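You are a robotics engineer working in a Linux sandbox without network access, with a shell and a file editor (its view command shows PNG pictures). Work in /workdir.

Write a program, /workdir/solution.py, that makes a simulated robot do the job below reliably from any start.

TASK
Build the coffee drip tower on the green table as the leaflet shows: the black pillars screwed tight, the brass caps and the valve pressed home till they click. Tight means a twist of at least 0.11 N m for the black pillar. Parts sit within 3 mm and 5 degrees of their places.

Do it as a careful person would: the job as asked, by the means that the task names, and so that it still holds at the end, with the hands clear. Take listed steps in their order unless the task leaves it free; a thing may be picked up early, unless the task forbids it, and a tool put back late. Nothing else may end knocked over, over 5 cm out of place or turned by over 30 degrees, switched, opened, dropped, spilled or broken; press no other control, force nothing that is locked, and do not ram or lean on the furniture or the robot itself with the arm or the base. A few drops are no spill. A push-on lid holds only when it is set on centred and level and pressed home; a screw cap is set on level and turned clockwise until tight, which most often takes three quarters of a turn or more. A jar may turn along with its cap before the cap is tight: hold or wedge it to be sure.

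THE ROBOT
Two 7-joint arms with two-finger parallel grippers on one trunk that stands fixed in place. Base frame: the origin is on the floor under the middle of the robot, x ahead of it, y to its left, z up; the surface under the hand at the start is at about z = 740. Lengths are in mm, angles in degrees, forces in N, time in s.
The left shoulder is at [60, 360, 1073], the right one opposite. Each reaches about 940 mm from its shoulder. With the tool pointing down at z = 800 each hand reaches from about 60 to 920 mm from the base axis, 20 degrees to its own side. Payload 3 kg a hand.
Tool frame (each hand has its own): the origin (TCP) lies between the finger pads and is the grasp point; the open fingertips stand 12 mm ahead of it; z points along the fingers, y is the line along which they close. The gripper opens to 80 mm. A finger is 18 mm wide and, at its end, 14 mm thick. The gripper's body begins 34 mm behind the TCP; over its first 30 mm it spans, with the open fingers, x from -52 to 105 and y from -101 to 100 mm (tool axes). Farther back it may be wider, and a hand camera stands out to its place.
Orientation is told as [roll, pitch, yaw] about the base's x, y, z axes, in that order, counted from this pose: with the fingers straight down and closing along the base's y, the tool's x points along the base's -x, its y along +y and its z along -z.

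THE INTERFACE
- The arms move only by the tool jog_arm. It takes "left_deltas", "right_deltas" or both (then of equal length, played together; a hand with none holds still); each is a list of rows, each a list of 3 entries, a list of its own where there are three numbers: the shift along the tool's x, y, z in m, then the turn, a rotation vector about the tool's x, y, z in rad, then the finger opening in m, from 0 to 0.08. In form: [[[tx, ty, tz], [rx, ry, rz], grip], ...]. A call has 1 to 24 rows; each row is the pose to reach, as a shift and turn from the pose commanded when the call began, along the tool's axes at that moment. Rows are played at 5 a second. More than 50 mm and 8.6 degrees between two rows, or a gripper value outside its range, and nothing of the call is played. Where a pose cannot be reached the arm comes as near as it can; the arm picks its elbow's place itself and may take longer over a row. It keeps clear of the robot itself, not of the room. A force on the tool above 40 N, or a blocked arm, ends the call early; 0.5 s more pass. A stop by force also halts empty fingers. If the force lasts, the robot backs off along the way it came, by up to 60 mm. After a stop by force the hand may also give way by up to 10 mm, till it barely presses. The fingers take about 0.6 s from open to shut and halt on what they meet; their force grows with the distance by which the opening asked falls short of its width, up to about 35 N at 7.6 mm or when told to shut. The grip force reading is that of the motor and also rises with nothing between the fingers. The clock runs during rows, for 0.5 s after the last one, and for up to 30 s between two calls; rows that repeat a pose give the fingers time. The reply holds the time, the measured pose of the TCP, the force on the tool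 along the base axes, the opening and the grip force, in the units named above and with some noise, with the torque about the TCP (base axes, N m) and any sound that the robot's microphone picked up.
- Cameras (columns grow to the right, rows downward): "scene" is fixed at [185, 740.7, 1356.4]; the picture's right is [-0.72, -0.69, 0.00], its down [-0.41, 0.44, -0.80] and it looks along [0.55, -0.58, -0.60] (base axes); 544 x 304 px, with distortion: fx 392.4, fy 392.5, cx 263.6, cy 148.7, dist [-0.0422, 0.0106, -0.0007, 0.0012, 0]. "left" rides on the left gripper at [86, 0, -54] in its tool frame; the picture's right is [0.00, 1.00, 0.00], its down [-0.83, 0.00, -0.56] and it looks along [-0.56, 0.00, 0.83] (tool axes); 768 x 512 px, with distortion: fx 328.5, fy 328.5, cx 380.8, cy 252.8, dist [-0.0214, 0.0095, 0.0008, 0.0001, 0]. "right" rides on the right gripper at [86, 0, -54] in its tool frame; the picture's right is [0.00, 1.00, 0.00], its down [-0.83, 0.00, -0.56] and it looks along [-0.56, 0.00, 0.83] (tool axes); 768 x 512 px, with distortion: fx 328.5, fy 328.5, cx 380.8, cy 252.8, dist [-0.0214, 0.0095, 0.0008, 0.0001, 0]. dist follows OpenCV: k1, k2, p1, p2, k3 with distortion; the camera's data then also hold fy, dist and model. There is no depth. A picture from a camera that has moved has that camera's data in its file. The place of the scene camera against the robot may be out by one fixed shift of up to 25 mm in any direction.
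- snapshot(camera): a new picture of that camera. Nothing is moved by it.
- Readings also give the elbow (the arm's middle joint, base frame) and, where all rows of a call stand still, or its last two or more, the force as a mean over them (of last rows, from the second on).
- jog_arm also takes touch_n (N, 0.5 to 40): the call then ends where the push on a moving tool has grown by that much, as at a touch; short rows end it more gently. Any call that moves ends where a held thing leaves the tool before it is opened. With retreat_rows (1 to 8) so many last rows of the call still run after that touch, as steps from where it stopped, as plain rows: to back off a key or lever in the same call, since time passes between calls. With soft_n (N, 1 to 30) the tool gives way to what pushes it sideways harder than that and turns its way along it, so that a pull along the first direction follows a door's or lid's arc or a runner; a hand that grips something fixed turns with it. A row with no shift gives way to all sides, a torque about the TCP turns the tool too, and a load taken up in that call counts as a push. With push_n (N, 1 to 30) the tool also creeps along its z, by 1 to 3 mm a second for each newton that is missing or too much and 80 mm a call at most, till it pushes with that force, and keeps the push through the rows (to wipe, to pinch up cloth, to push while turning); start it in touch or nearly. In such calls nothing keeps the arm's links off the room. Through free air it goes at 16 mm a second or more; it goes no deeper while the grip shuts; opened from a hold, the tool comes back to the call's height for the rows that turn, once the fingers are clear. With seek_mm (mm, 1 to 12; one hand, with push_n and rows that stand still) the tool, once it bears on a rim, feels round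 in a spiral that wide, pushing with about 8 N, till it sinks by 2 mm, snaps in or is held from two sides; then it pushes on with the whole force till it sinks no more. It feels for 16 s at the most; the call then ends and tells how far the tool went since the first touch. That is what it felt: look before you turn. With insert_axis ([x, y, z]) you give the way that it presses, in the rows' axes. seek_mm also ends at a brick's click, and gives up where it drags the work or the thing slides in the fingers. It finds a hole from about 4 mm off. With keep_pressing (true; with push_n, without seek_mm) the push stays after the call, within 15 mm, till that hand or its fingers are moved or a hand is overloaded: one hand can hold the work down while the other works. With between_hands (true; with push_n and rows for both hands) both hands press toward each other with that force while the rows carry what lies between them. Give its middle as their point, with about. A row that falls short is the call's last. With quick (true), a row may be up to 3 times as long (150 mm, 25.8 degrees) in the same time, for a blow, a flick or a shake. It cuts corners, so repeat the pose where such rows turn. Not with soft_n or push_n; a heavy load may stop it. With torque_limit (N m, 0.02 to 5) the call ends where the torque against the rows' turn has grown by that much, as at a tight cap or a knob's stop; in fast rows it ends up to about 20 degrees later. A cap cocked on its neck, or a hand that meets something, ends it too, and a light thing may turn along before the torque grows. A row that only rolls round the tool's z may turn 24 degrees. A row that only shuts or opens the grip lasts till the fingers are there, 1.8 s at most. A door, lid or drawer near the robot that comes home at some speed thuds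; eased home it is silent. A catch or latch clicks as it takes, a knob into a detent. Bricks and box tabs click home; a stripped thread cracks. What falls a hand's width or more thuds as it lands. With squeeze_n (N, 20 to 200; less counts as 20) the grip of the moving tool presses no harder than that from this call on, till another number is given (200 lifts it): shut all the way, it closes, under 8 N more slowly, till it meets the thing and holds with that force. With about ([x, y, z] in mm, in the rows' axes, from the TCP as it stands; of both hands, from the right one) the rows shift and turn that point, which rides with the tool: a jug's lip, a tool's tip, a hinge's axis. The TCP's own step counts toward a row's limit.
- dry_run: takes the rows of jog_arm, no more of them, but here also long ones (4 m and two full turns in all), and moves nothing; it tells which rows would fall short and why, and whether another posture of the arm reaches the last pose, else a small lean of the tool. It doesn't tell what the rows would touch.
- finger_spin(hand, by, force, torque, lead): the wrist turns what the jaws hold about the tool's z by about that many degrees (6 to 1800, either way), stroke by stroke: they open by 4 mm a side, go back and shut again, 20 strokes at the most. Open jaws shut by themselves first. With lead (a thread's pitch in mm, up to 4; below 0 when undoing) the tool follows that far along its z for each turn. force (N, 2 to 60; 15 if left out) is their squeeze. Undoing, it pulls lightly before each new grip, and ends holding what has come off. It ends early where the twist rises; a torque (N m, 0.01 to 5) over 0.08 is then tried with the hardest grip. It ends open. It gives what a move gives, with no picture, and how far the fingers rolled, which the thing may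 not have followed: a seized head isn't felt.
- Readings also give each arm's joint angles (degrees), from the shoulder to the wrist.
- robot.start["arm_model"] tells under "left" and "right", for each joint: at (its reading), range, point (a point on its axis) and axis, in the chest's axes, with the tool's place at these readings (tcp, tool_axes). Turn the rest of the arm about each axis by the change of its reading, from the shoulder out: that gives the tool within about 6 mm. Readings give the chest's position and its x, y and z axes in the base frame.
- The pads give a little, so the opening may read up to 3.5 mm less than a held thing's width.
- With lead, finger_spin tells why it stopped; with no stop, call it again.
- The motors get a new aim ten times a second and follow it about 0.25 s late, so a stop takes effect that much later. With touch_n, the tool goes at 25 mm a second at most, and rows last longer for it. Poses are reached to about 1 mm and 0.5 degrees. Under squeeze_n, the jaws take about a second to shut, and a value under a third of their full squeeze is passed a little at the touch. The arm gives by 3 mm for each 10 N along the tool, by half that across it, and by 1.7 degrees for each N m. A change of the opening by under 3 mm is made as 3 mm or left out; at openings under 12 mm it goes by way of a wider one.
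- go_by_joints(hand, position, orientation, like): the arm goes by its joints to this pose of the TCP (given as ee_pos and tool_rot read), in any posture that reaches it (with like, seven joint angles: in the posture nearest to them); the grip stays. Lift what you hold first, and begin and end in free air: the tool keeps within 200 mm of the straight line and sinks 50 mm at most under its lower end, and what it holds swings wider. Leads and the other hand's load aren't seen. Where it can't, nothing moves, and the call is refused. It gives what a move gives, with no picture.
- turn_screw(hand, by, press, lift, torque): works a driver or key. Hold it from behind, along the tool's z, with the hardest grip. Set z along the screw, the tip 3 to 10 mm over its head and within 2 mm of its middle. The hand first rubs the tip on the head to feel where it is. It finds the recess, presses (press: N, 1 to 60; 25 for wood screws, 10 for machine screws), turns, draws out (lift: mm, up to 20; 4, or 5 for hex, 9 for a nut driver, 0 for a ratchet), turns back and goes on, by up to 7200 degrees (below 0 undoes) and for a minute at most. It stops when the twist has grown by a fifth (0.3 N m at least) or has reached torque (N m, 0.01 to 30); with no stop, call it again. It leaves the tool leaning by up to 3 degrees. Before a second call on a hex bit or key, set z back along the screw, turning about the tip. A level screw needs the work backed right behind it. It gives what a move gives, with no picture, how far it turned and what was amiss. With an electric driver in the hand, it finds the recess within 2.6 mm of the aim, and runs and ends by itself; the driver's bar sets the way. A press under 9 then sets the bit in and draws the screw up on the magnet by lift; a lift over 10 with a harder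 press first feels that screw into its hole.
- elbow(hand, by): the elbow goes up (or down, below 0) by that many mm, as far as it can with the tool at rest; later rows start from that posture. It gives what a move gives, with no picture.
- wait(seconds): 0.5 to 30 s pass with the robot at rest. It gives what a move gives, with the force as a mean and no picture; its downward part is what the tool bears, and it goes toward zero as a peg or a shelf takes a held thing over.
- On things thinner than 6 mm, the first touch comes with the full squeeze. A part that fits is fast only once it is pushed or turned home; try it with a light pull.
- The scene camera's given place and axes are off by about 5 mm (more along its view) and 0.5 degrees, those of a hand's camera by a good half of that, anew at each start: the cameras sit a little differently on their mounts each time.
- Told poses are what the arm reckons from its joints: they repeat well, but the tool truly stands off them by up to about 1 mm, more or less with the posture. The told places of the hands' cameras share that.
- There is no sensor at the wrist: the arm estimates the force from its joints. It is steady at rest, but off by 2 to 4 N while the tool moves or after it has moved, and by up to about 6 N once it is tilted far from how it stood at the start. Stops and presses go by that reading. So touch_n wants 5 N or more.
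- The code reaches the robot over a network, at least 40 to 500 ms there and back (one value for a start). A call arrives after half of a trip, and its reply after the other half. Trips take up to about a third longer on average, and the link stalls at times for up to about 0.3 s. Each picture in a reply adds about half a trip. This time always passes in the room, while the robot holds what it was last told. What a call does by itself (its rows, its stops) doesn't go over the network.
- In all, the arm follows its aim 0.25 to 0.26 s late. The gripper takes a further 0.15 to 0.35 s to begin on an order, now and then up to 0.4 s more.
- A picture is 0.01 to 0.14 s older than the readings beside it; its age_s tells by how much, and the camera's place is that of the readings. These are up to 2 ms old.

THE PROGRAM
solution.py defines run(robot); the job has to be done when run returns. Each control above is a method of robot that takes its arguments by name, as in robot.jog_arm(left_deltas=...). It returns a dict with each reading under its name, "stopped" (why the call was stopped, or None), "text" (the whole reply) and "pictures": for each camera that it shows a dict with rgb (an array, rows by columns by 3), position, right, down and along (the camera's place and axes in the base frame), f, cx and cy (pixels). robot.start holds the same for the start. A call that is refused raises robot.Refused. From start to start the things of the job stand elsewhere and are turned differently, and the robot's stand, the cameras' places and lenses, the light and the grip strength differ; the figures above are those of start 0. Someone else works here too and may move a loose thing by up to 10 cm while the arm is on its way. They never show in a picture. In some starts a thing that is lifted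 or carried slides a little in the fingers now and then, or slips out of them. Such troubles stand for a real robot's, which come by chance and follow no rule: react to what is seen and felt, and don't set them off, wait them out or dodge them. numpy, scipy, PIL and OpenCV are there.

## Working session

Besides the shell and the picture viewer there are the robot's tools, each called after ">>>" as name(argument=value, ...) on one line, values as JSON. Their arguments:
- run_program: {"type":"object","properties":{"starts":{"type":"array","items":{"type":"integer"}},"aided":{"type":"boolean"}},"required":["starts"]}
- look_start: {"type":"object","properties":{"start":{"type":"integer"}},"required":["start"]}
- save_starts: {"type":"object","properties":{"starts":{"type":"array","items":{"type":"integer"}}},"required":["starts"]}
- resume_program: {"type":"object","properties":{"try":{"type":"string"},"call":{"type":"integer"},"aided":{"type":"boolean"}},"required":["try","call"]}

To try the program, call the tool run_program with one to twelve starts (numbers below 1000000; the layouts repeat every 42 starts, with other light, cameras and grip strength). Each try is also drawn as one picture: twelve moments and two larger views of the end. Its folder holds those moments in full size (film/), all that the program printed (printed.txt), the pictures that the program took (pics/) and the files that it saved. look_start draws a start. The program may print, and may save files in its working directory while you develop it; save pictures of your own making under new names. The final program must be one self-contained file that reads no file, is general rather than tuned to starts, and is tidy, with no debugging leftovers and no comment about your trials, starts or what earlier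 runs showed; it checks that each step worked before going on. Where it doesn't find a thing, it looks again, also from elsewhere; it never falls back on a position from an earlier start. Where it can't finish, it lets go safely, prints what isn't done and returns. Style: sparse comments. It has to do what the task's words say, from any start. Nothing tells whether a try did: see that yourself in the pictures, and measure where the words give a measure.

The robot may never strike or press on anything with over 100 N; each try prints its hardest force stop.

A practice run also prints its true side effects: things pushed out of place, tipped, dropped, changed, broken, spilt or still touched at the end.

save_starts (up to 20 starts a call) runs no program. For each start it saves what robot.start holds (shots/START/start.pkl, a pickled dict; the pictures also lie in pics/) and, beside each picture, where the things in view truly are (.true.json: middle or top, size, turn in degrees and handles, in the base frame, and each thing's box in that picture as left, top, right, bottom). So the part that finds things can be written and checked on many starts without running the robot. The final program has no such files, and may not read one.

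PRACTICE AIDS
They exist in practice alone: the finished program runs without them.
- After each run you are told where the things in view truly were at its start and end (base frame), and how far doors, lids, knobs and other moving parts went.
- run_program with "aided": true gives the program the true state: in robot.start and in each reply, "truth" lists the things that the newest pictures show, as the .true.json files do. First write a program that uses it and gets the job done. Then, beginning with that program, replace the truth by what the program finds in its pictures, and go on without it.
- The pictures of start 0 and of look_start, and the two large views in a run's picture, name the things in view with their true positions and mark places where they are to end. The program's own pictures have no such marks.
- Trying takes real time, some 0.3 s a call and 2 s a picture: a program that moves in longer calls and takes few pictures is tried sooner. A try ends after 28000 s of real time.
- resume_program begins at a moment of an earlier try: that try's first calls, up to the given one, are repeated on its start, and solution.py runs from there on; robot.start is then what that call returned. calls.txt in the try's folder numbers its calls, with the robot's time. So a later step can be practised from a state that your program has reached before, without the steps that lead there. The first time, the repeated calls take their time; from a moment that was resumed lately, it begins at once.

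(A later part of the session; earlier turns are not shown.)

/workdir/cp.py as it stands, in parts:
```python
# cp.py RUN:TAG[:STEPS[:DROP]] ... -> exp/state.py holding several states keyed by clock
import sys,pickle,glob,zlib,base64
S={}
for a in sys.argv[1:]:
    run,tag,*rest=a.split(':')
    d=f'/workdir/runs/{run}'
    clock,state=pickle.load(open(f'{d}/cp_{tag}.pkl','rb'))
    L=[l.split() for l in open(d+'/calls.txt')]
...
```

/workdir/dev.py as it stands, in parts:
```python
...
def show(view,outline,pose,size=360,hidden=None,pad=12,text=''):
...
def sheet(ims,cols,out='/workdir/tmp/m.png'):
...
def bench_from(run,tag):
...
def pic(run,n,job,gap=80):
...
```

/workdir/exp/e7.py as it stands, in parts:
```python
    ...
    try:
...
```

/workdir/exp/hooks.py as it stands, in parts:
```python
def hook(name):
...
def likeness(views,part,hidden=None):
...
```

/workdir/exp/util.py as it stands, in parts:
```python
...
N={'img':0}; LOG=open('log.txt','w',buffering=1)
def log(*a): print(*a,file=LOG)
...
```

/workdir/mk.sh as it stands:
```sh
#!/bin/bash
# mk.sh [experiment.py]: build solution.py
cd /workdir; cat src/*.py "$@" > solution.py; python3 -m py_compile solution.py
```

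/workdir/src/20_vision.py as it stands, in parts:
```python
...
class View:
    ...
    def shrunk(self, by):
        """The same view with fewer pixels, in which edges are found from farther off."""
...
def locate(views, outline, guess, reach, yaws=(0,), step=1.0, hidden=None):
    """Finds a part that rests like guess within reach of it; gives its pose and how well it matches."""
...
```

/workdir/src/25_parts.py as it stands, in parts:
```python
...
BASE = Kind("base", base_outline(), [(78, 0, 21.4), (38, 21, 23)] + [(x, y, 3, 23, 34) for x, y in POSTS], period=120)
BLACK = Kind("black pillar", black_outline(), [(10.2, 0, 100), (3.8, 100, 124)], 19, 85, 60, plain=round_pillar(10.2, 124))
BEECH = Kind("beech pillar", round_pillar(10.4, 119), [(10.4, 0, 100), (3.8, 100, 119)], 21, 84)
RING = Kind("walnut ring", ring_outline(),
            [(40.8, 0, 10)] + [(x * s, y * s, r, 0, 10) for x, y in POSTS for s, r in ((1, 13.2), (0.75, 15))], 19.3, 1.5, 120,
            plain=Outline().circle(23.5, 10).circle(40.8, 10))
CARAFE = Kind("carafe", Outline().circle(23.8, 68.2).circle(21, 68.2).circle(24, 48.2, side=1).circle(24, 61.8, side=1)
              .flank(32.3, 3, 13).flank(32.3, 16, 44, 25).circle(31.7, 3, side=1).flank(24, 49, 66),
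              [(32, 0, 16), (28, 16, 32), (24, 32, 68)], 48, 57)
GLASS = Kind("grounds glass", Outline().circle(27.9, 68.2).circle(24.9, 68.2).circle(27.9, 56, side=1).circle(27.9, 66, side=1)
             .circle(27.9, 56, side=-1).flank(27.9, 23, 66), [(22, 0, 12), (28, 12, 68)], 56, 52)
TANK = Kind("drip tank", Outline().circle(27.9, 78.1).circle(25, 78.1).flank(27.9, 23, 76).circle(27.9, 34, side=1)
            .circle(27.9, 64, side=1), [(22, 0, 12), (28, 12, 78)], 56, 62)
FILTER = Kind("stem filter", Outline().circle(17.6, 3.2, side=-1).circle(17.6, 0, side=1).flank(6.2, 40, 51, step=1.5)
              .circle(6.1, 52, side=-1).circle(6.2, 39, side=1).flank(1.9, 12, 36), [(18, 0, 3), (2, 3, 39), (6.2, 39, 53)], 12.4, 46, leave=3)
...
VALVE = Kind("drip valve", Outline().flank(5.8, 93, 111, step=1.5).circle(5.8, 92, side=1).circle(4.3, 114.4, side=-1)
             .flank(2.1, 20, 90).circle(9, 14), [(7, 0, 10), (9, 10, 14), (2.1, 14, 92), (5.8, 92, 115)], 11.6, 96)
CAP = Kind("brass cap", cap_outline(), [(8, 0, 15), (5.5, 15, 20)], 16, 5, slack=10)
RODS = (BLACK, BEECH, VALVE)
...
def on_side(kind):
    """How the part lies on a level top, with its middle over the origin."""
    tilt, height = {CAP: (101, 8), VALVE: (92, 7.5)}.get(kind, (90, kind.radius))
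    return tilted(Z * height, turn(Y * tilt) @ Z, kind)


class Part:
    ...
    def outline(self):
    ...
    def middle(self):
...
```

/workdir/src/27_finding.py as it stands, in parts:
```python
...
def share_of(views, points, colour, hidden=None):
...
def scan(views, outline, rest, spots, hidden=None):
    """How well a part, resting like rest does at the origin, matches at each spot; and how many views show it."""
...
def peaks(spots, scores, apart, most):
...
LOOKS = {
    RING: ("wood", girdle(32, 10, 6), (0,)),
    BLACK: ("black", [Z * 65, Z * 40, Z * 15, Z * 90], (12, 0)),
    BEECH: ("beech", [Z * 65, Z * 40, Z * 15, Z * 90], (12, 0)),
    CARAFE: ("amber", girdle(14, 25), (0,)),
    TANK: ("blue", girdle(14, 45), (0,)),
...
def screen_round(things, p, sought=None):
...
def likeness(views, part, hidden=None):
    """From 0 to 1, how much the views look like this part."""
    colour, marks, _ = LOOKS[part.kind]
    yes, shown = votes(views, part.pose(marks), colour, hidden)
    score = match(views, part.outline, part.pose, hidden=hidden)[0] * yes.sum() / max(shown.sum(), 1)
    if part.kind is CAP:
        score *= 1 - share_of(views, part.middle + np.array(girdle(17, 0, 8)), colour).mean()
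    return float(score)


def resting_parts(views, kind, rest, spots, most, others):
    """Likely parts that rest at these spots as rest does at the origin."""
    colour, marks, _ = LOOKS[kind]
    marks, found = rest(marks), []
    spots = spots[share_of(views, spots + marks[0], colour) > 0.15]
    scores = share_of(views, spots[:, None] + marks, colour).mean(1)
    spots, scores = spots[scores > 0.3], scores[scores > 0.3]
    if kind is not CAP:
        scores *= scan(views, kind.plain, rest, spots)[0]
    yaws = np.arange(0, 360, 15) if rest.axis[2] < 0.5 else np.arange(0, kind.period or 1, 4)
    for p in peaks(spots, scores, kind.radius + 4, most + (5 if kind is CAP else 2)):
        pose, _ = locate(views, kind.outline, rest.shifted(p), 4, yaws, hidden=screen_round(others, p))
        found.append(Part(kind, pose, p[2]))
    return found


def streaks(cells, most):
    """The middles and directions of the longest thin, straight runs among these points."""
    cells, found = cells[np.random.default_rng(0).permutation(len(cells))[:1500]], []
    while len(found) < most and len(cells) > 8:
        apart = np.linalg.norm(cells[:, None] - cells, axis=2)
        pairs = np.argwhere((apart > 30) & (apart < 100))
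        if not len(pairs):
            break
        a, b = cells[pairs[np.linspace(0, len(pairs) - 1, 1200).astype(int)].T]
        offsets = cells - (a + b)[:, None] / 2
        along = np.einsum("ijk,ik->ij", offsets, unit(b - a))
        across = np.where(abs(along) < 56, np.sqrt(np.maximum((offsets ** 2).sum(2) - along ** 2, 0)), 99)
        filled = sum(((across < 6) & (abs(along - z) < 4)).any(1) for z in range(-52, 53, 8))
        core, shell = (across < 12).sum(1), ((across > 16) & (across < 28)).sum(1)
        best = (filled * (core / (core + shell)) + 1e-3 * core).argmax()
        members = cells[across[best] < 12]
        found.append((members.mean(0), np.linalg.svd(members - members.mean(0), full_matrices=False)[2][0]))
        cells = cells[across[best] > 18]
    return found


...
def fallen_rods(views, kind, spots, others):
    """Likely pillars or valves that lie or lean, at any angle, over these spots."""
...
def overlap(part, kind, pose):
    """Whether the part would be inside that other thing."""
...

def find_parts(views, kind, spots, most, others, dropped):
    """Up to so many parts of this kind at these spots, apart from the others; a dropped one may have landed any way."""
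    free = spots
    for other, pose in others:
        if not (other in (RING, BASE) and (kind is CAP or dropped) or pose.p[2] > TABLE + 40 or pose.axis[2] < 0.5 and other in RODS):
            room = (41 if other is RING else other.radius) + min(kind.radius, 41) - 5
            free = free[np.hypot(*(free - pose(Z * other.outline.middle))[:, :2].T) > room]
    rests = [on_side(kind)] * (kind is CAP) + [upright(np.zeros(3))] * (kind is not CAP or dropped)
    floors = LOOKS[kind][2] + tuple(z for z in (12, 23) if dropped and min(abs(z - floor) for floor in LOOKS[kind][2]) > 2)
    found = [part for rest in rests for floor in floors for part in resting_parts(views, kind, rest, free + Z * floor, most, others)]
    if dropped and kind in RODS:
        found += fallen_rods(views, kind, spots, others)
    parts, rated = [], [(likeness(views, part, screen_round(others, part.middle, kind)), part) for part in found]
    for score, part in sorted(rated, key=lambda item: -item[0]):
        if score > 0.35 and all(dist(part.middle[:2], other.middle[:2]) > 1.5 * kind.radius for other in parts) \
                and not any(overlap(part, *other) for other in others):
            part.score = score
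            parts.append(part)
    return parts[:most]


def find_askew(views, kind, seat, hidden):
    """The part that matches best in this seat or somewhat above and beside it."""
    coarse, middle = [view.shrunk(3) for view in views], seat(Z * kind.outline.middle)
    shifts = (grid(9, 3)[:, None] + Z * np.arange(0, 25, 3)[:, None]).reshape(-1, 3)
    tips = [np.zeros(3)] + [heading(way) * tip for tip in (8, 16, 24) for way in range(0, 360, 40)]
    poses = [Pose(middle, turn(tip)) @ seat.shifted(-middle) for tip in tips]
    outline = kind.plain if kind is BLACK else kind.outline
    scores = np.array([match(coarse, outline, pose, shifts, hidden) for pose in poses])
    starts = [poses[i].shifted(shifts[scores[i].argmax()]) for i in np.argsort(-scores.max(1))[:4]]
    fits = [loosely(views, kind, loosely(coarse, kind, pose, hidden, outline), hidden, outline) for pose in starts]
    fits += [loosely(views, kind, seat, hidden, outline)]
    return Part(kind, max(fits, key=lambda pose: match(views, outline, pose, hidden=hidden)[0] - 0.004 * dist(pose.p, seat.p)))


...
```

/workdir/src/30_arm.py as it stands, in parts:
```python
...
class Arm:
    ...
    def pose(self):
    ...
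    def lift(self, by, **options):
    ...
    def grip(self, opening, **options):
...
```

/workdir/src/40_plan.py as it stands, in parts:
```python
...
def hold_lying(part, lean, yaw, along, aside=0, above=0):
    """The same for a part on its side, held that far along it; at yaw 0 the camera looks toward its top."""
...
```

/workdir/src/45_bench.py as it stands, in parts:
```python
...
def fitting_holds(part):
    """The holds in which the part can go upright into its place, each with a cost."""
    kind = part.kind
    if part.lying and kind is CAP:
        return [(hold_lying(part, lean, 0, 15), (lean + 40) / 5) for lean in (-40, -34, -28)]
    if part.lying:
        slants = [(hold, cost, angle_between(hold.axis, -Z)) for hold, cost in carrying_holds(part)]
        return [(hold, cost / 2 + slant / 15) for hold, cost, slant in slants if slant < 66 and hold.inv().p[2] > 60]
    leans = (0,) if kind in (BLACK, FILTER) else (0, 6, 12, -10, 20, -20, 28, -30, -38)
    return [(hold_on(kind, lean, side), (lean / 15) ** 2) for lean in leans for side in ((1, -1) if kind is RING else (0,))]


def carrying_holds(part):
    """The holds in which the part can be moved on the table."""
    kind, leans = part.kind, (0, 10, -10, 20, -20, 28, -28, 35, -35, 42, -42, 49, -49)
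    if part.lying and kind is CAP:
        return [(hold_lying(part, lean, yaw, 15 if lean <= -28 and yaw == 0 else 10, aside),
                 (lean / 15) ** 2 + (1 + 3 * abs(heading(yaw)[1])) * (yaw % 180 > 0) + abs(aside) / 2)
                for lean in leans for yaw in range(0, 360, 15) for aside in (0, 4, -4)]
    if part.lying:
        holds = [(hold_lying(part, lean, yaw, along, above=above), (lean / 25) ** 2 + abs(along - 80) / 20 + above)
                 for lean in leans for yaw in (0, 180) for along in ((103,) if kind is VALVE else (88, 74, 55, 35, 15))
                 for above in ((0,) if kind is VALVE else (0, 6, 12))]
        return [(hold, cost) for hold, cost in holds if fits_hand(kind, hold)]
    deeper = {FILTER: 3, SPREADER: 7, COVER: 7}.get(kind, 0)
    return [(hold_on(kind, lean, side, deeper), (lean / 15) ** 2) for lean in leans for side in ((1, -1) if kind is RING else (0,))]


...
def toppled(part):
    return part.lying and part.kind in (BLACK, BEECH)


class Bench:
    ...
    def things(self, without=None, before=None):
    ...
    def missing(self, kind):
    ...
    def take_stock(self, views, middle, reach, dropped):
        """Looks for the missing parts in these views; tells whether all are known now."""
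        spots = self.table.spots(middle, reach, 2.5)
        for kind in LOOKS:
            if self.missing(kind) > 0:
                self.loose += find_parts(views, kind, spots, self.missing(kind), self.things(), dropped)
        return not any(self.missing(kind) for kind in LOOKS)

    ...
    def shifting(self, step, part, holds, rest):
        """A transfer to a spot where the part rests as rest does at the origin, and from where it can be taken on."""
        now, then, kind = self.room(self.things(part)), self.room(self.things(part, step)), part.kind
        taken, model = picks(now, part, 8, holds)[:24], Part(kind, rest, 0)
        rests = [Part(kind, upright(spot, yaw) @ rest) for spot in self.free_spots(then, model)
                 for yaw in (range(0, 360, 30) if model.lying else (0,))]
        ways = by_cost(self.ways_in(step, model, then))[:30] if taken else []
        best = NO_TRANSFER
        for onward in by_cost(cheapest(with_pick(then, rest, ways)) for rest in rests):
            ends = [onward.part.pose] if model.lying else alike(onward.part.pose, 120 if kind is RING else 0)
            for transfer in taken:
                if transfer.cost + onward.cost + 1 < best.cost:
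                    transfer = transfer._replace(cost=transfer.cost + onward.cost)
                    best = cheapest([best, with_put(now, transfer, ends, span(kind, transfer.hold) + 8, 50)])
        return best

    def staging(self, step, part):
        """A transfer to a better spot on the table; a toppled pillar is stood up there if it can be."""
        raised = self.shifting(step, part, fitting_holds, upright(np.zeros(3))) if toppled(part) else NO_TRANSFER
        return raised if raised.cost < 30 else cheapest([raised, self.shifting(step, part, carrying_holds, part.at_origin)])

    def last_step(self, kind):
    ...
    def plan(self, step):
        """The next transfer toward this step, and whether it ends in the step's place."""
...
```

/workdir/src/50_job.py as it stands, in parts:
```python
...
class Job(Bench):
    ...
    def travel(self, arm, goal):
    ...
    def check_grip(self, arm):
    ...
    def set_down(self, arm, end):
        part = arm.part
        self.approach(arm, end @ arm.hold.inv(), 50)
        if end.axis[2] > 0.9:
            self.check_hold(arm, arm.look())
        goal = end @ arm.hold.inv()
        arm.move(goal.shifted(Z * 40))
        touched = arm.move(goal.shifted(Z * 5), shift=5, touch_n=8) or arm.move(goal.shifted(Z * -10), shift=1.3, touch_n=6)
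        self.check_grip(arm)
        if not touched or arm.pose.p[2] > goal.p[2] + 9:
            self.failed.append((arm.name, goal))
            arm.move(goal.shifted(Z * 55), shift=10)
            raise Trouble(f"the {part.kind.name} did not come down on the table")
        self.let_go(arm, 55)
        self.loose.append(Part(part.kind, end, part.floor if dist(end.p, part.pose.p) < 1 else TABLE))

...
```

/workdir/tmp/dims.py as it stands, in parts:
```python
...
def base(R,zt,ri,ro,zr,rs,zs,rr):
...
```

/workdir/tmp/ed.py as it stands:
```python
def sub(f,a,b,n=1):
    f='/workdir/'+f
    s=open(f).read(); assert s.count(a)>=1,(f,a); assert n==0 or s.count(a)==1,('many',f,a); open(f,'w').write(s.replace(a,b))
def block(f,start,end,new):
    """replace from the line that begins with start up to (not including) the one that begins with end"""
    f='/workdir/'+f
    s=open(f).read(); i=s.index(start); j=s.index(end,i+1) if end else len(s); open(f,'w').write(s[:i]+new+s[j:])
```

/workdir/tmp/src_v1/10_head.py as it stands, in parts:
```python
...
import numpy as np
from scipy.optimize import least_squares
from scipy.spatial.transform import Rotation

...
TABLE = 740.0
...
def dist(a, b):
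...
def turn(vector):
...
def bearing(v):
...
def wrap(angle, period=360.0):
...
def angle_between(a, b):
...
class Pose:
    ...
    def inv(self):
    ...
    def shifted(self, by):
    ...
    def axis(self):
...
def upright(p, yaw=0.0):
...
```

```bash
cd /workdir && cut -c1-230 runs/025_start30/log.txt | head -40; echo ------; cut -c1-230 runs/026_start15/log.txt | head -40
```

```text
PLAN black pillar left cost 3.0 pick [680.2 -90.  813.6] -58/-0 put -30/-0 6.4s
  likeness 0.87 [679.8 -89.7 813.6] T[680.0, -90.0, 814.0] tilt 0 d001
  took: moved [-0.4  0.3  0. ] gap 18.5 hold [ 1.1  0.  -0.8] [0. 0. 0.]
    [jog_arm left 139s] stopped in row 4 (left hand): the held thing left the tool; the commanded pose is now the measured one z 907.1 F [ 0.2 -1.   1.9] gap 0.0
  travel failed the black pillar slipped out [713.1  -5.7 907.1] [739.4  59.3 905.2] [  0.1   0.2 -13. ] [14.4, 48.4, 21.6, 73.0, -18.3, 61.7, -5.0] model [656.  59.   0.   6.] [ 318.3  245.6 1236.9] [330.9, 259.0, 1225.1]
!! TROUBLE the black pillar slipped out
SEEK [713.1  -5.7 907.1]
  refresh 3 base [-0.6  0.4] 0.0 forgot []
  in seat False []
  stock 3 True [('black pillar', [695.0, -8.0, 773.0], 78, 0.76, 'T[695.0, -9.0, 774.0] tilt 79')]
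PLAN black pillar left cost 10.2 pick [695.   -8.5 773.4] -89/20 stage [520.    0.2 740. ] -90/-58 0.6s
  likeness 0.66 [694.8  -8.6 773.4] T[695.0, -9.0, 774.0] tilt 79 d002
  took: moved [-0.2 -0.2  0. ] gap 21.0 hold [ 0.3  0.  -0.4] [0. 0. 0.]
  hold [0.  0.1 0.1] [-0.  -0.3 -0. ] score 0.77 gap 21.0 [521.   -0.4 852.7] tilt 0.3 T[521.0, 0.0, 853.0] tilt 1 d003
    [jog_arm left 174s] touch z 830.4 F [-4.3  3.1  3.7] gap 21.0
== checkpoint 01 clock 177.8 wall 116
PLAN black pillar left cost 1.5 pick [520.    0.2 801.6] -60/-0 put -30/-0 0.4s
  likeness 0.87 [521.3   0.1 801.6] T[522.0, 0.0, 802.0] tilt 0 d004
  took: moved [ 1.3 -0.1  0. ] gap 18.5 hold [ 0.5  0.  -0.6] [0. 0. 0.]
  hold [-0.4  0.2 -0.2] [ 0.7 -0.1 -0.1] score 0.86 gap 18.5 [738.5  58.8 871. ] tilt 0.9 T[739.0, 58.0, 871.0] tilt 1 d005
  tower [679.8  60.2] -0.0 guides [-0.  0.] -0.0 score 0.88 0.88 d006
    [jog_arm left 199s] touch z 863.3 F [-1.4 -1.1  0.8] gap 18.5
  inserted: short 4.2
    [finger_spin left 262s] fingers rolled: 1000.0 | strokes: 7 z 861.3 F [-0.2 -0.3  0.6] gap 29.8
    [finger_spin left 300s] fingers rolled: 412.0 | strokes: 5 | stopped: the twist at the wrist rose to the torque asked for z 860.5 F [-0.8 -2.1  0.1] gap 29.8
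    [finger_spin left 313s] fingers rolled: 1.0 | strokes: 2 | stopped: the twist at the wrist rose to the torque asked for z 860.4 F [-2.  -0.7 -0.1] gap 29.8
  seat 0.82 [-0.1 -0.3] base [682.1  65.3] -7.3 T[740.0, 58.0, 825.0] tilt 0 d007
== checkpoint 02 clock 317.5 wall 228
PLAN black pillar right cost 3.3 pick [ 680.  -200.1  813.6] 63/-0 put 8/-0 0.2s
  likeness 0.84 [ 680.5 -199.9  813.6] T[680.0, -200.0, 814.0] tilt 0 d008
  took: moved [0.5 0.2 0. ] gap 18.5 hold [ 0.4  0.  -0.5] [0. 0. 0.]
  hold [ 0.5  0.1 -0.4] [-0.3 -0.   0.2] score 0.83 gap 18.5 [660.7 117.9 870.2] tilt 0.5 T[660.0, 118.0, 870.0] tilt 0 d009
  tower [683.2  64.8] -7.3 guides [-0. -0.] -0.0 score 0.86 0.87 d010
    [jog_arm right 348s] touch z 863.9 F [ 0.1 -1.8  0.9] gap 18.5
  inserted: short 4.9
    [finger_spin right 411s] fingers rolled: 970.0 | strokes: 6 z 861.0 F [0.9 0.2 0. ] gap 29.8
    [finger_spin right 457s] fingers rolled: 418.0 | strokes: 5 | stopped: the twist at the wrist rose to the torque asked for z 860.8 F [ 1.3 -0.1 -0.8] gap 29.8
    [finger_spin right 470s] fingers rolled: 1.0 | strokes: 2 | stopped: the twist at the wrist rose to the torque asked for z 860.5 F [ 0.2  0.1 -0.2] gap 29.8
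  seat 0.80 [0.2 0.6] base [681.3  66.1] -11.1 T[662.0, 121.0, 825.0] tilt 0 d011
== checkpoint 03 clock 473.1 wall 348
------
PLAN black pillar right cost 3.1 pick [537.8  -4.  813.6] -13/-0 put 48/-0 5.9s
  likeness 0.83 [537.8  -4.  813.6] T[539.0, -5.0, 814.0] tilt 0 d001
!! TROUBLE the black pillar slipped out
SEEK [538.2  -4.6 908.7]
  refresh 3 base [-1.   0.9] -0.0 forgot []
  stock 3 True [('black pillar', [538.0, -4.0, 814.0], 0, 0.83, 'T[539.0, -5.0, 814.0] tilt 0')]
PLAN black pillar right cost 3.3 pick [537.8  -3.5 813.6] -16/-0 put 48/-0 0.2s
  likeness 0.82 [537.9  -3.9 813.6] T[539.0, -5.0, 814.0] tilt 0 d002
  took: moved [ 0.  -0.4  0. ] gap 18.8 hold [ 0.3  0.  -0. ] [0. 0. 0.]
  hold [-2.5  0.   0.4] [ 0.2  0.5 -0.1] score 0.82 gap 18.8 [542.2 172.6 870.8] tilt 0.6 T[543.0, 172.0, 872.0] tilt 0 d003
  tower [581.1 213.9] -12.3 guides [-0.1 -0.3] -0.0 score 0.84 0.80 d004
    [jog_arm right 495s] touch z 864.0 F [ 0.8  1.1 -0.1] gap 18.8
  inserted: short 3.7
    [finger_spin right 561s] fingers rolled: 1000.0 | strokes: 7 z 861.4 F [-0.2  0.3 -0.5] gap 29.8
    [finger_spin right 606s] fingers rolled: 423.0 | strokes: 5 | stopped: the twist at the wrist rose to the torque asked for z 859.0 F [ 0.5  1.2 -0.7] gap 29.8
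    [finger_spin right 619s] fingers rolled: 1.0 | strokes: 2 | stopped: the twist at the wrist rose to the torque asked for z 858.9 F [-0.9  1.4 -1.9] gap 29.8
  seat 0.81 [-0.4  0.3] base [580.6 211.1] -16.0 T[540.0, 170.0, 825.0] tilt 0 d005
== checkpoint 01 clock 623.1 wall 465
```

```bash
cd /workdir && cat >> exp/hooks.py <<'EOF'
@hook('take')
def _(old,self,arm,part,hold):
    old(self,arm,part,hold)
    D=globals().get('DROP')
    if D and D[0][0] in part.kind.name:
        _,xy,up,tip=D.pop(0); now=arm.pose@arm.hold
        if xy=='seat':
            step=[s for s in self.steps if not s.done][0]; R=(N['plan'].end).R; p=(self.base@step.seat).p+[tip,0,up]
        else:
            R=turn(X*tip)@now.R; p=np.array([*(np.array(xy[1:])+self.base.p[:2] if xy[0]=='b' else xy),TABLE+up])
        self.travel(arm,(Pose(p,R)@arm.hold.inv()).shifted(Z*50)); arm.lift(-50,shift=10)
        arm.grip(arm.gap+14); arm.lift(45); arm.grip(0); log('DROPPED',part.kind.name,p); self.check_grip(arm)
@hook('plan')
def _(old,self,step):
    r=old(self,step); N['plan']=r[0]; return r
EOF
grep "checkpoint\|PLAN" runs/024_start34/log.txt | cut -c1-130 | tail -32
```

```text
PLAN walnut ring right cost 2.1 pick [419.4 197.4 745. ] 30/-0 put 15/-0 0.7s
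== checkpoint 07 clock 655.1 wall 638
PLAN grounds glass left cost 1.7 pick [576.6 243.2 774.1] -15/-0 put -15/-0 1.6s
== checkpoint 08 clock 687.4 wall 666
PLAN stem filter right cost 5.7 pick [750.7 -50.3 766. ] 15/-0 put 30/-0 0.2s
== checkpoint 09 clock 720.4 wall 695
PLAN drip spreader right cost 10.8 pick [868.4 -93.3 748.2] -0/20 put 75/20 1.1s
== checkpoint 10 clock 747.6 wall 722
PLAN beech pillar right cost 2.0 pick [ 731.  -200.5  811.1] 45/-0 put 30/-0 3.3s
== checkpoint 11 clock 775.1 wall 751
PLAN beech pillar right cost 2.2 pick [ 719.6 -254.3  811.1] 45/-0 put -0/-0 1.8s
== checkpoint 12 clock 806.1 wall 787
PLAN beech pillar right cost 1.5 pick [ 708.6 -308.2  811.1] -15/-0 put 30/-0 1.1s
== checkpoint 13 clock 832.9 wall 817
PLAN walnut ring left cost 2.9 pick [709.8 178.9 745. ] 64/-10 put -45/-10 0.3s
== checkpoint 14 clock 869.9 wall 850
PLAN brass cap right cost 11.0 pick [400.  -14.4 748. ] 105/-40 put 135/61 0.3s
== checkpoint 15 clock 919.1 wall 912
PLAN brass cap right cost 13.2 pick [ 793.2 -196.3  748. ] -10/0 stage [390.7 310.2 749.9] 20/0 3.9s
== checkpoint 16 clock 955.5 wall 946
PLAN brass cap left cost 10.9 pick [400.  313.6 748. ] 20/-34 put -150/67 0.3s
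== checkpoint 17 clock 997.5 wall 1005
PLAN brass cap right cost 22.6 pick [ 555.3 -206.   748. ] -16/-10 stage [399.8 183.7 749.9] 104/-10 2.0s
== checkpoint 18 clock 1033.3 wall 1033
PLAN brass cap right cost 11.4 pick [400.  193.6 748. ] 89/-28 put 120/73 0.1s
== checkpoint 19 clock 1062.3 wall 1081
PLAN drip tank left cost 1.5 pick [704.3 342.4 779. ] 0/-0 put -15/-0 1.4s
== checkpoint 20 clock 1096.3 wall 1117
PLAN drip valve right cost 2.8 pick [ 595.6 -336.6  812.2] 0/-0 put 30/-0 1.4s
== checkpoint 21 clock 1132.4 wall 1197
PLAN tank cover left cost 4.6 pick [ 400.  -289.2  748.6] -60/-0 put -15/-0 1.3s
== checkpoint 22 clock 1173.9 wall 1243
```

```bash
cd /workdir && python3 cp.py "024_start34:07:99:[('glass',('b',-170,60),70,3),('filter',('b',-170,-20),70,3),('spreader',('b',-160,60),70,3),('beech',('b',-120,20),70,3),('ring',('b',-190,60),70,3),('cap',('b',-150,0),70,3),('drip tank',('b',-170,100),70,3),('valve',('b',-170,-60),70,3),('cover',('b',-170,0),70,3)]" 024_start14:13:2 && ./mk.sh exp/util.py exp/state.py exp/hooks.py exp/e7.py
```

```text
024_start34 ['149', '655.1', 's', 'jog_arm'] 655.1
024_start14 ['248', '814.4', 's', 'jog_arm'] 814.4
```

>>> resume_program(try="024_start34", call=149, aided=true)

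```text
start 34: the program ran to its end; ended at 1907 s after 594 calls; force stops 0; side effects: none; picture: runs/027_start34/film.png
truly, at the start (base frame, mm): beech pillar middle [731.0, -201.0, 811.0], turned -101.0 degrees; beech pillar middle [720.0, -255.0, 811.0], turned -101.0 degrees; beech pillar middle [709.0, -309.0, 811.0], turned -101.0 degrees; walnut ring middle [412.0, 210.0, 745.0], turned 30.0 degrees; walnut ring middle [709.0, 193.0, 745.0], turned 4.0 degrees; amber carafe middle [436.0, 379.0, 774.0], turned -165.0 degrees; grounds glass middle [577.0, 243.0, 774.0], turned 164.0 degrees; blue drip tank middle [704.0, 341.0, 779.0], turned -49.0 degrees; stem filter middle [750.0, -51.0, 766.0], turned 177.0 degrees; drip spreader middle [869.0, -94.0, 748.0], turned 60.0 degrees; tank cover middle [711.0, 39.0, 748.0], turned -126.0 degrees; black pillar middle [662.0, -187.0, 814.0], turned -101.0 degrees; brass cap middle [794.0, -197.0, 748.0], turned -12.0 degrees; black pillar middle [651.0, -241.0, 814.0], turned -101.0 degrees; brass cap middle [547.0, 117.0, 748.0], turned -134.0 degrees; black pillar middle [640.0, -295.0, 814.0], turned -101.0 degrees
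truly, at the end (base frame, mm): beech pillar middle [731.0, -201.0, 811.0], turned -101.0 degrees; beech pillar middle [720.0, -255.0, 811.0], turned -101.0 degrees; beech pillar middle [709.0, -309.0, 811.0], turned -101.0 degrees; walnut ring middle [574.0, 27.0, 868.0], turned 15.0 degrees; walnut ring middle [709.0, 193.0, 745.0], turned 4.0 degrees; amber carafe middle [578.0, 12.0, 797.0], turned -105.0 degrees; grounds glass middle [396.0, 172.0, 768.0], turned -174.0 degrees; blue drip tank middle [704.0, 341.0, 779.0], turned -49.0 degrees; stem filter middle [750.0, -51.0, 766.0], turned 177.0 degrees; drip spreader middle [869.0, -94.0, 748.0], turned 60.0 degrees; tank cover middle [399.0, -290.0, 748.0], turned -171.0 degrees; black pillar middle [564.0, 69.0, 825.0], turned -149.0 degrees; brass cap middle [794.0, -197.0, 748.0], turned -12.0 degrees; black pillar middle [538.0, -28.0, 825.0], turned -60.0 degrees; brass cap middle [400.0, -13.0, 748.0], turned 67.0 degrees; black pillar middle [635.0, -2.0, 825.0], turned -134.0 degrees
Setback: the grounds glass slipped out.
Setback: no way to take and place the grounds glass.
Setback: no way to take and place the grounds glass.
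Setback: no way to take and place the grounds glass.
Setback: no way to take and place the grounds glass.
Setback: no way to take and place the grounds glass.
Setback: no way to take and place the grounds glass.
Setback: no way to take and place the grounds glass.
Setback: no way to take and place the grounds glass.
TROUBLE gave up on the grounds glass 6
```

```bash
cd /workdir && cut -c1-200 runs/027_start34/log.txt | head -14; ls runs/027_start34/pics | grep png | head -8; python3 mont.py tmp/m.png 3 0.66 1 $(ls runs/027_start34/pics/*.png | grep -v scene | sed -n '2,7p')
```

```text
PLAN grounds glass left cost 1.7 pick [576.6 243.2 774.1] -15/-0 put -15/-0 6.1s
  likeness 0.58 [576.7 242.9 774.1] T[577.0, 243.0, 774.0] tilt 0 d001
  took: moved [ 0.1 -0.4  0. ] gap 55.4 hold [-0.2  0.  -0.5] [0. 0. 0.]
DROPPED grounds glass [407.9  73.4 810. ]
!! TROUBLE the grounds glass slipped out
SEEK [407.   71.  918.1]
  refresh 3 base [ 1.1 -0.6] -0.1 forgot []
  stock 3 False []
  refresh 8 base [-0.7  0.8] 0.0 forgot []
  in seat False []
  stock 8 False []
  refresh 3 base [-0.3  0.2] 0.0 forgot []
  stock 3 False []
  refresh 3 base [ 0.1 -0.7] -0.0 forgot []
181_left.png
193_left.png
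195_left.png
197_left.png
200_left.png
202_left.png
204_left.png
206_left.png
```

View /workdir/tmp/m.png

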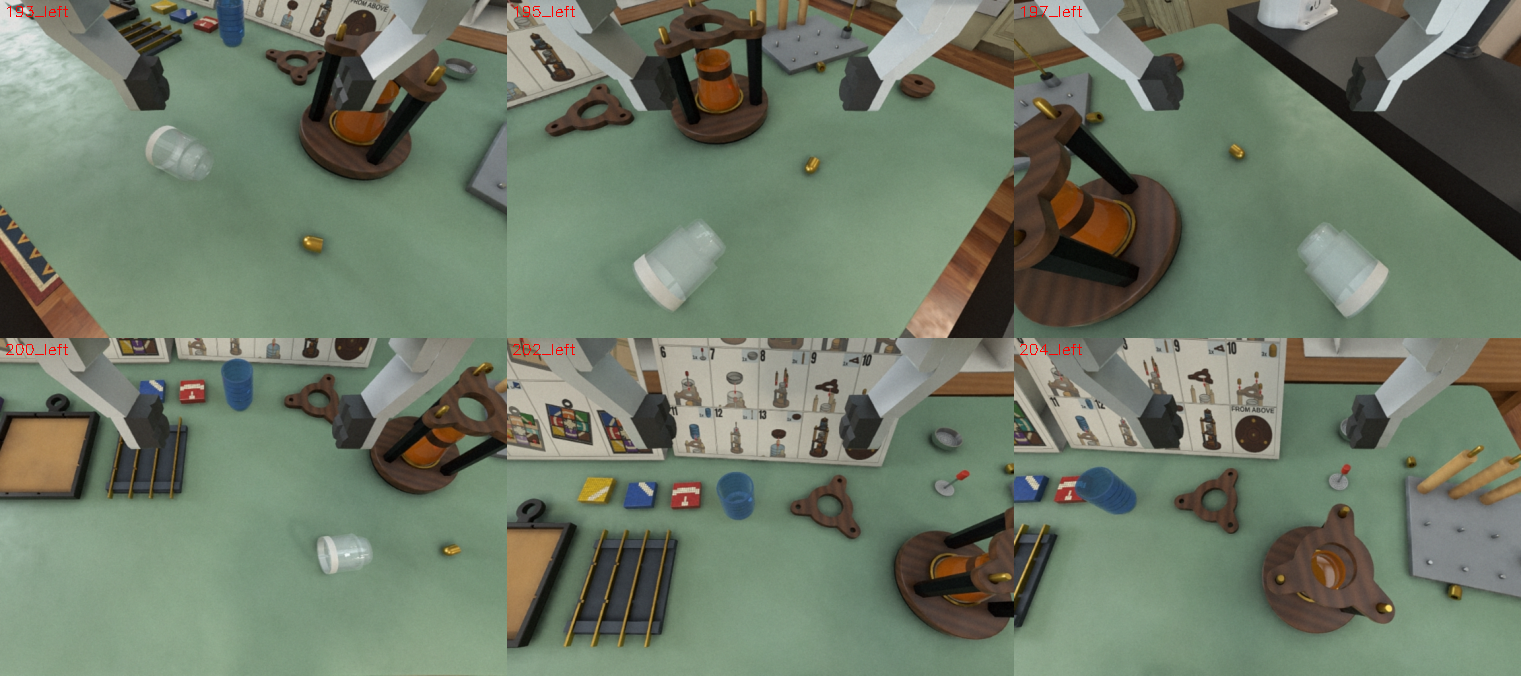

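```bash
cd /workdir && python3 - <<'EOF'
exec(open('/workdir/tmp/ed.py').read())
sub('src/25_parts.py',"{CAP: (101, 8), VALVE: (92, 7.5)}.get","{CAP: (101, 8), VALVE: (92, 7.5), CARAFE: (98.5, 29), FILTER: (103, 12.3)}.get")
sub('src/10_head.py',"from scipy.spatial.transform","from scipy.spatial import cKDTree\nfrom scipy.spatial.transform")
sub('src/10_head.py',"from scipy.optimize import least_squares\n","")
f='src/27_finding.py'
block(f,'def resting_parts','def streaks','''def restings(kind, dropped):
    """Groups of the ways in which the part may rest on a level top, with its middle over the origin."""
    standing, lying = [upright(np.zeros(3))], [upright(np.zeros(3), yaw) @ on_side(kind) for yaw in range(0, 360, 15)]
    if kind is CAP:
        return [lying[:1]] + [standing] * dropped
    return [standing] + [lying] * (dropped and kind in (CARAFE, GLASS, TANK, FILTER))


def resting_parts(views, kind, rests, spots, most, others):
    """Likely parts that rest at these spots as one of the rests does at the origin."""
    (colour, marks, _), found, several = LOOKS[kind], [], len(rests) > 1
    coloured = spots[share_of(views, spots + (Z * rests[0](marks[0])[2] if several else rests[0](marks[0])), colour) > 0.15]
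    spots = spots[cKDTree(coloured).query(spots, distance_upper_bound=24)[0] < 24] if several else coloured
    scores, coarse = np.zeros((len(rests), len(spots))), [view.shrunk(2) for view in views] if several else views
    for row, rest in zip(scores, rests):
        shares = share_of(views, spots[:, None] + rest(marks), colour).mean(1)
        near = shares > 0.3
        row[near] = shares[near] * (1 if kind is CAP else scan(coarse, kind.plain, rest, spots[near])[0])
    yaws = np.arange(-9, 10, 3) if several else np.arange(0, 360, 15) if rests[0].axis[2] < 0.5 else np.arange(0, kind.period or 1, 4)
    for p in peaks(spots, scores.max(0), kind.radius + 4, most + (5 if kind is CAP else 2)):
        rest = rests[scores[:, (spots == p).all(1)].argmax()]
        pose, _ = locate(views, kind.outline, rest.shifted(p), 4, yaws, hidden=screen_round(others, p))
        found.append(Part(kind, pose, p[2]))
    return found


''')
sub(f,'''    rests = [on_side(kind)] * (kind is CAP) + [upright(np.zeros(3))] * (kind is not CAP or dropped)
''','')
sub(f,'''    found = [part for rest in rests for floor in floors for part in resting_parts(views, kind, rest, free + Z * floor, most, others)]
''','''    found = [part for rests in restings(kind, dropped) for floor in floors
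             for part in resting_parts(views, kind, rests, free + Z * floor, most, others)]
''')
f='src/45_bench.py'
sub(f,"if slant < 66 and hold.inv().p[2] > 60]","if slant < 66 and hold.inv().p[2] > kind.height / 2]")
sub(f,'''                 for lean in leans for yaw in (0, 180) for along in ((103,) if kind is VALVE else (88, 74, 55, 35, 15))
                 for above in ((0,) if kind is VALVE else (0, 6, 12))]''','''                 for lean in leans for yaw in (0, 180) for along in places
                 for above in ((0, 6, 12) if kind in (BLACK, BEECH) else (0,))]''')
sub(f,'''        holds = [(hold_lying(part, lean, yaw, along, above=above), (lean / 25) ** 2 + abs(along - 80) / 20 + above)''',
'''        places = {VALVE: (103,), FILTER: (46,), CARAFE: (58,), GLASS: (54, 44), TANK: (64, 52)}.get(kind, (84, 72, 55, 35, 15))
        holds = [(hold_lying(part, lean, yaw, along, above=above), (lean / 25) ** 2 + (places[0] - along) / 20 + above)''')
sub(f,"return part.lying and part.kind in (BLACK, BEECH)","return part.lying and part.kind not in (CAP, VALVE)")
sub(f,'''            for transfer in taken:
                if transfer.cost + onward''','''            if kind is FILTER and part.lying and not model.lying:
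                ends = [end @ Pose(Z * 8, turn(Y * tip)) for end in ends for tip in (26, -26)]
            for transfer in taken:
                if transfer.cost + onward''')
sub(f,"a toppled pillar is stood up","a toppled part is stood up")
f='src/50_job.py'
sub(f,'''        if end.axis[2] > 0.9:''','''        if end.axis[2] > 0.7:''')
sub(f,'''        self.loose.append(Part(part.kind, end, part.floor if dist(end.p, part.pose.p) < 1 else TABLE))''',
'''        if dist(end.p, part.pose.p) > 1:
            part = Part(part.kind, upright([*end.p[:2], TABLE], end.yaw) if end.axis[2] > 0.7 else end)
        self.loose.append(part)''')
EOF
cat > tmp/t13.py <<'EOF'
exec(open('/workdir/dev.py').read())
D=lambda g:'%.0f/%.0f'%(wrap(bearing(g.R[:,1])-90),np.degrees(np.arcsin(-g.R[2,0])))
ims=[]
for near,pics in (((407,71),(193,195,197)),(None,(200,202,204,206))):
    job=bench_from('024_start34','07'); job.loose=[p for p in job.loose if p.kind is not GLASS]
    views=[pic('027_start34',n,job) for n in pics]; t=time.time()
    spots=job.table.spots(near,190,2.5) if near else job.table.spots(job.base.p,560,2.5)
    P=find_parts(views,GLASS,spots,3,job.things(),True)
    print('%.1fs'%(time.time()-t),[(p.middle.round(1),round(angle_between(p.pose.axis,Z),1),round(bearing(p.pose.axis)),round(p.score,2)) for p in P])
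    if P: ims+=[show(v,P[0].outline,P[0].pose,360) for v in views[:3 if near else 1]]
sheet(ims,4)
step0=job.steps[6]
for kind in (GLASS,TANK,CARAFE,FILTER,VALVE):
  for yaw in (20,200):
    job=bench_from('024_start34','07' if kind is not VALVE else '20'); job.loose=[p for p in job.loose if p.kind is not kind]
    if kind is CARAFE: job=bench_from('024_start34','05'); job.loose=[p for p in job.loose if p.kind is not kind]
    job.loose.append(Part(kind,upright([430,172,740],yaw)@on_side(kind))); step=job.last_step(kind)
    for k in range(3):
        t=time.time()
        try: (cost,hand,part,hold,start,end),final=job.plan(step)
        except Trouble as e: print(kind.name,e); break
        print(part.kind.name,hand,'cost %.1f'%cost,'pick',part.middle,D(start@hold.inv()),'at',hold.inv().p,'put' if final else 'stage %s %s'%(end.p,end.axis),D(end@hold.inv()),'%.1fs'%(time.time()-t))
        if final or end.axis[2]>.7: break
        job.loose.remove(part); job.loose.append(Part(part.kind,end))
EOF
python3 tmp/t13.py
```

```text
5.9s [(array([396. , 172.8, 768. ]), 90.0, 97, 0.46)]
25.5s [(array([1000.7,   80.7,  791. ]), 90.0, -94, 0.63), (array([395.6, 172.9, 768. ]), 90.0, 96, 0.58), (array([805.3, 154. , 791. ]), 90.0, 73, 0.44)]
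grounds glass left cost 10.7 pick [430. 172. 768.] -160/28 at [-3.09 -0.   55.64] stage [400.  313.4 740. ] [0. 0. 1.] -15/-62 3.3s
grounds glass right cost 12.5 pick [430. 172. 768.] 20/28 at [-3.09 -0.   55.64] stage [ 400.  -136.6  740. ] [0. 0. 1.] -15/-62 3.4s
drip tank right cost 7.4 pick [430. 172. 768.] 20/0 at [-3.5  0.  64. ] stage [400.    34.35 768.  ] [0. 1. 0.] 90/-0 5.4s
drip tank right cost 10.6 pick [400.   73.4 768. ] 90/-49 at [-2.3   0.   66.64] stage [430.  313.4 740. ] [0. 0. 1.] 15/41 4.0s
drip tank right cost 12.1 pick [430. 172. 768.] 20/28 at [-3.09 -0.   65.64] stage [400.   73.4 740. ] [0. 0. 1.] 90/-62 4.1s
carafe left cost 10.5 pick [430. 172. 769.] 20/-10 at [-3.5   0.   58.09] stage [ 400.   -102.94  774.04] [-0.   -0.99 -0.15] -90/-10 0.9s
carafe left cost 20.2 pick [ 400.   -136.66  769.  ] -90/-49 at [-2.66  0.   60.27] stage [ 490.   -256.66  740.  ] [0. 0. 1.] -120/50 1.0s
carafe left cost 24.2 pick [430. 172. 769.] -160/-49 at [-2.66 -0.   60.27] stage [ 490.   -256.66  740.  ] [0. 0. 1.] -120/50 1.0s
stem filter right cost 9.2 pick [430.  172.  752.3] 20/-10 at [-8.3  -0.   44.71] stage [400.    48.07 758.15] [ 0.    0.97 -0.22] 90/-10 0.6s
stem filter right cost 14.9 pick [400.   73.4 752.3] 90/-42 at [-10.21   0.    46.05] stage [430.  313.4 748. ] [0.42 0.11 0.9 ] 15/35 0.8s
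stem filter right cost 17.6 pick [430.  172.  752.3] -160/-42 at [-10.21  -0.    46.05] stage [430.  313.4 748. ] [0.42 0.11 0.9 ] 15/35 1.1s
drip valve left cost 11.9 pick [430.  172.  747.5] 20/-35 at [-10.46   0.   104.64] put -135/57 1.3s
drip valve left cost 14.2 pick [430.  172.  747.5] -160/-35 at [-10.46   0.   104.64] put -135/57 3.5s
```

View /workdir/tmp/m.png

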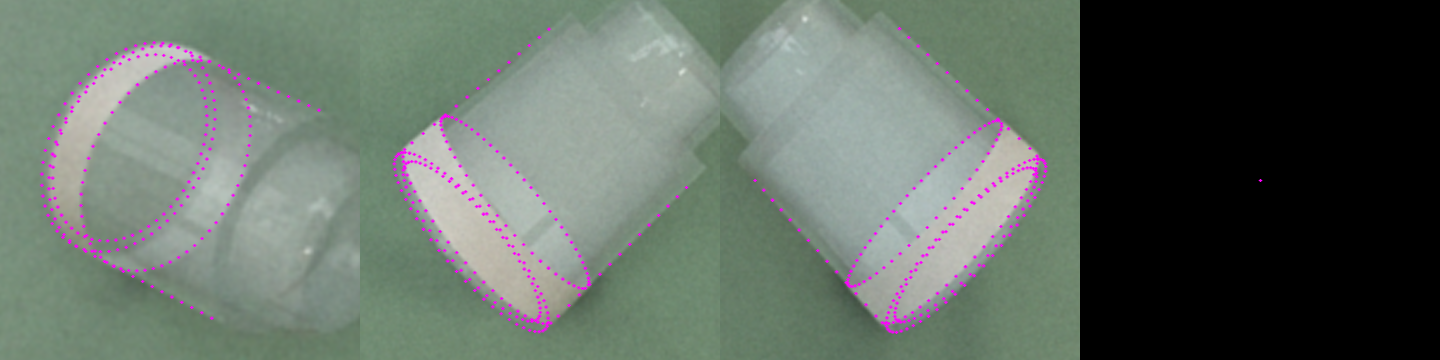

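```bash
cd /workdir && python3 - <<'EOF'
exec(open('/workdir/tmp/ed.py').read())
f='src/27_finding.py'
sub(f,'''yes.sum() / max(shown.sum(), 1)
    if part.kind is CAP:''','''yes.sum() / max(shown.sum(), min(len(views), 2) * 0.7 * len(marks))
    if part.kind is CAP:''')
block(f,'def find_parts','def find_askew','''def apart_from(things, kind, spots):
    """Those of the spots where a part of this kind has room between the things that stand on the table."""
    for other, pose in things:
        if not (other in (RING, BASE) and kind is CAP or pose.p[2] > TABLE + 40 or pose.axis[2] < 0.5 and other in RODS):
            room = (41 if other is RING else other.radius) + min(kind.radius, 41) - 5
            spots = spots[np.hypot(*(spots - pose(Z * other.outline.middle))[:, :2].T) > room]
    return spots


def find_parts(views, kind, spots, most, others, ledges=None):
    """Up to so many parts of this kind at these spots, apart from the others.
    With ledges, spots on top of other things, it also looks for parts that were dropped and may have landed any way."""
    dropped, free = ledges is not None, apart_from(others, kind, spots)
    levels = [free + Z * floor for floor in LOOKS[kind][2]] + (ledges or [])
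    found = [part for rests in restings(kind, dropped) for level in levels for part in resting_parts(views, kind, rests, level, most, others)]
    if dropped and kind in RODS:
        found += fallen_rods(views, kind, spots, others)
    parts, rated = [], [(likeness(views, part, screen_round(others, part.middle, kind)), part) for part in found]
    for score, part in sorted(rated, key=lambda item: -item[0]):
        if score > 0.35 and all(dist(part.middle[:2], other.middle[:2]) > 1.5 * kind.radius for other in parts) \\
                and not any(overlap(part, *other) for other in others):
            part.score = score
            parts.append(part)
    return parts[:most]


''')
sub('src/45_bench.py','''        spots = self.table.spots(middle, reach, 2.5)
        for kind in LOOKS:
            if self.missing(kind) > 0:
                self.loose += find_parts(views, kind, spots, self.missing(kind), self.things(), dropped)
''','''        spots, ledges = self.table.spots(middle, reach, 2.5), None
        if dropped:
            plates = cKDTree(self.clutter).query(spots + Z * 12, distance_upper_bound=11)[0] < 11
            ledges = [spots[plates] + Z * 12, spots[np.linalg.norm(spots - self.base.p, axis=1) < BASE.radius] + Z * 23]
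        for kind in LOOKS:
            if self.missing(kind) > 0:
                self.loose += find_parts(views, kind, spots, self.missing(kind), self.things(), ledges)
''')
EOF
cat > tmp/t13.py <<'EOF'
exec(open('/workdir/dev.py').read())
for near,pics in (((407,71),(193,195,197)),(None,(200,202,204,206))):
    job=bench_from('024_start34','07'); job.loose=[p for p in job.loose if p.kind is not GLASS]
    views=[pic('027_start34',n,job) for n in pics]; t=time.time()
    job.take_stock(views,*((near,190) if near else (job.base.p,560)),True)
    print('%.1fs'%(time.time()-t),[(p.middle.round(1),round(angle_between(p.pose.axis,Z),1),round(bearing(p.pose.axis)),round(p.score,2)) for p in job.loose if p.kind is GLASS])
EOF
python3 tmp/t13.py; cat tmp/t3.py | head -30; ./mk.sh exp/util.py exp/state.py exp/hooks.py exp/e7.py
```

```text
1.7s [(array([396. , 172.8, 768. ]), 90.0, 97, 0.46)]
10.3s [(array([395.6, 172.9, 768. ]), 90.0, 96, 0.58)]
exec(open('/workdir/dev.py').read())
from truth import truth
CNT={BLACK:3,BEECH:3,RING:2,CAP:3}; ims=[]
for s in map(int,sys.argv[2:]):
    V,b=survey_views(f'022_start{s}'); T=truth(s); t=time.time(); tb=Table(V,b.p); things=[(BASE,b)]; out=[]
    spots=tb.spots(b.p,560,2.5)
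    for kind in LOOKS:
        n=CNT.get(kind,1); F=find_parts(V,kind,spots,n+1,things); o=[]
        things+=[(p.kind,p.pose) for p in F[:n]]
        for p in F:
            tt=[x for x in T if kind.name.split()[-1] in x['name'] and kind.name.split()[0] in x['name']]
            cs=[np.array(x['centre'][:2])-(14.5*heading(x['yaw']+90)[:2] if kind is RING else 0) for x in tt]
            es=[dist(p.middle[:2],q) for q in cs]; e=min(es,default=-1)
            txt='%.2f:%s'%(p.score,'%.1f'%e if 0<=e<6 else '(%d,%d)'%tuple(p.middle[:2]-b.p[:2]))
            if kind is CAP: txt+=' f%d'%p.floor
            o.append(txt)
        out.append(kind.name.split()[-1 if kind not in(BLACK,BEECH) else 0]+' '+' '.join(o)+(' MISSING' if len(F)<n else ' EXTRA' if len(F)>n else ''))
    pickle.dump((b.p,b.R,[(k.name,p.p,p.R) for k,p in things[1:]],tb.__dict__),open(f'tmp/lay{s}.pkl','wb')); C=tb.clutter(things); print(s,'%.0fs'%(time.time()-t),len(C),' | '.join(out))
    im,g,n=ortho(V,b.p)
    P=lambda p:(int(260-(p[1]-b.p[1])/2),int(260-(p[0]-b.p[0])/2))
    for c in C: cv2.circle(im,P(c),0,(0,255,255) if c[2]<753 else (0,0,255) if c[2]<765 else (255,0,0),-1)
    for k,p in things:
        for c in p(k.skin): cv2.circle(im,P(c),0,(255,0,255),-1)
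    ims.append(im)
sheet(ims,5,f'/workdir/tmp/{sys.argv[1]}.png')
```

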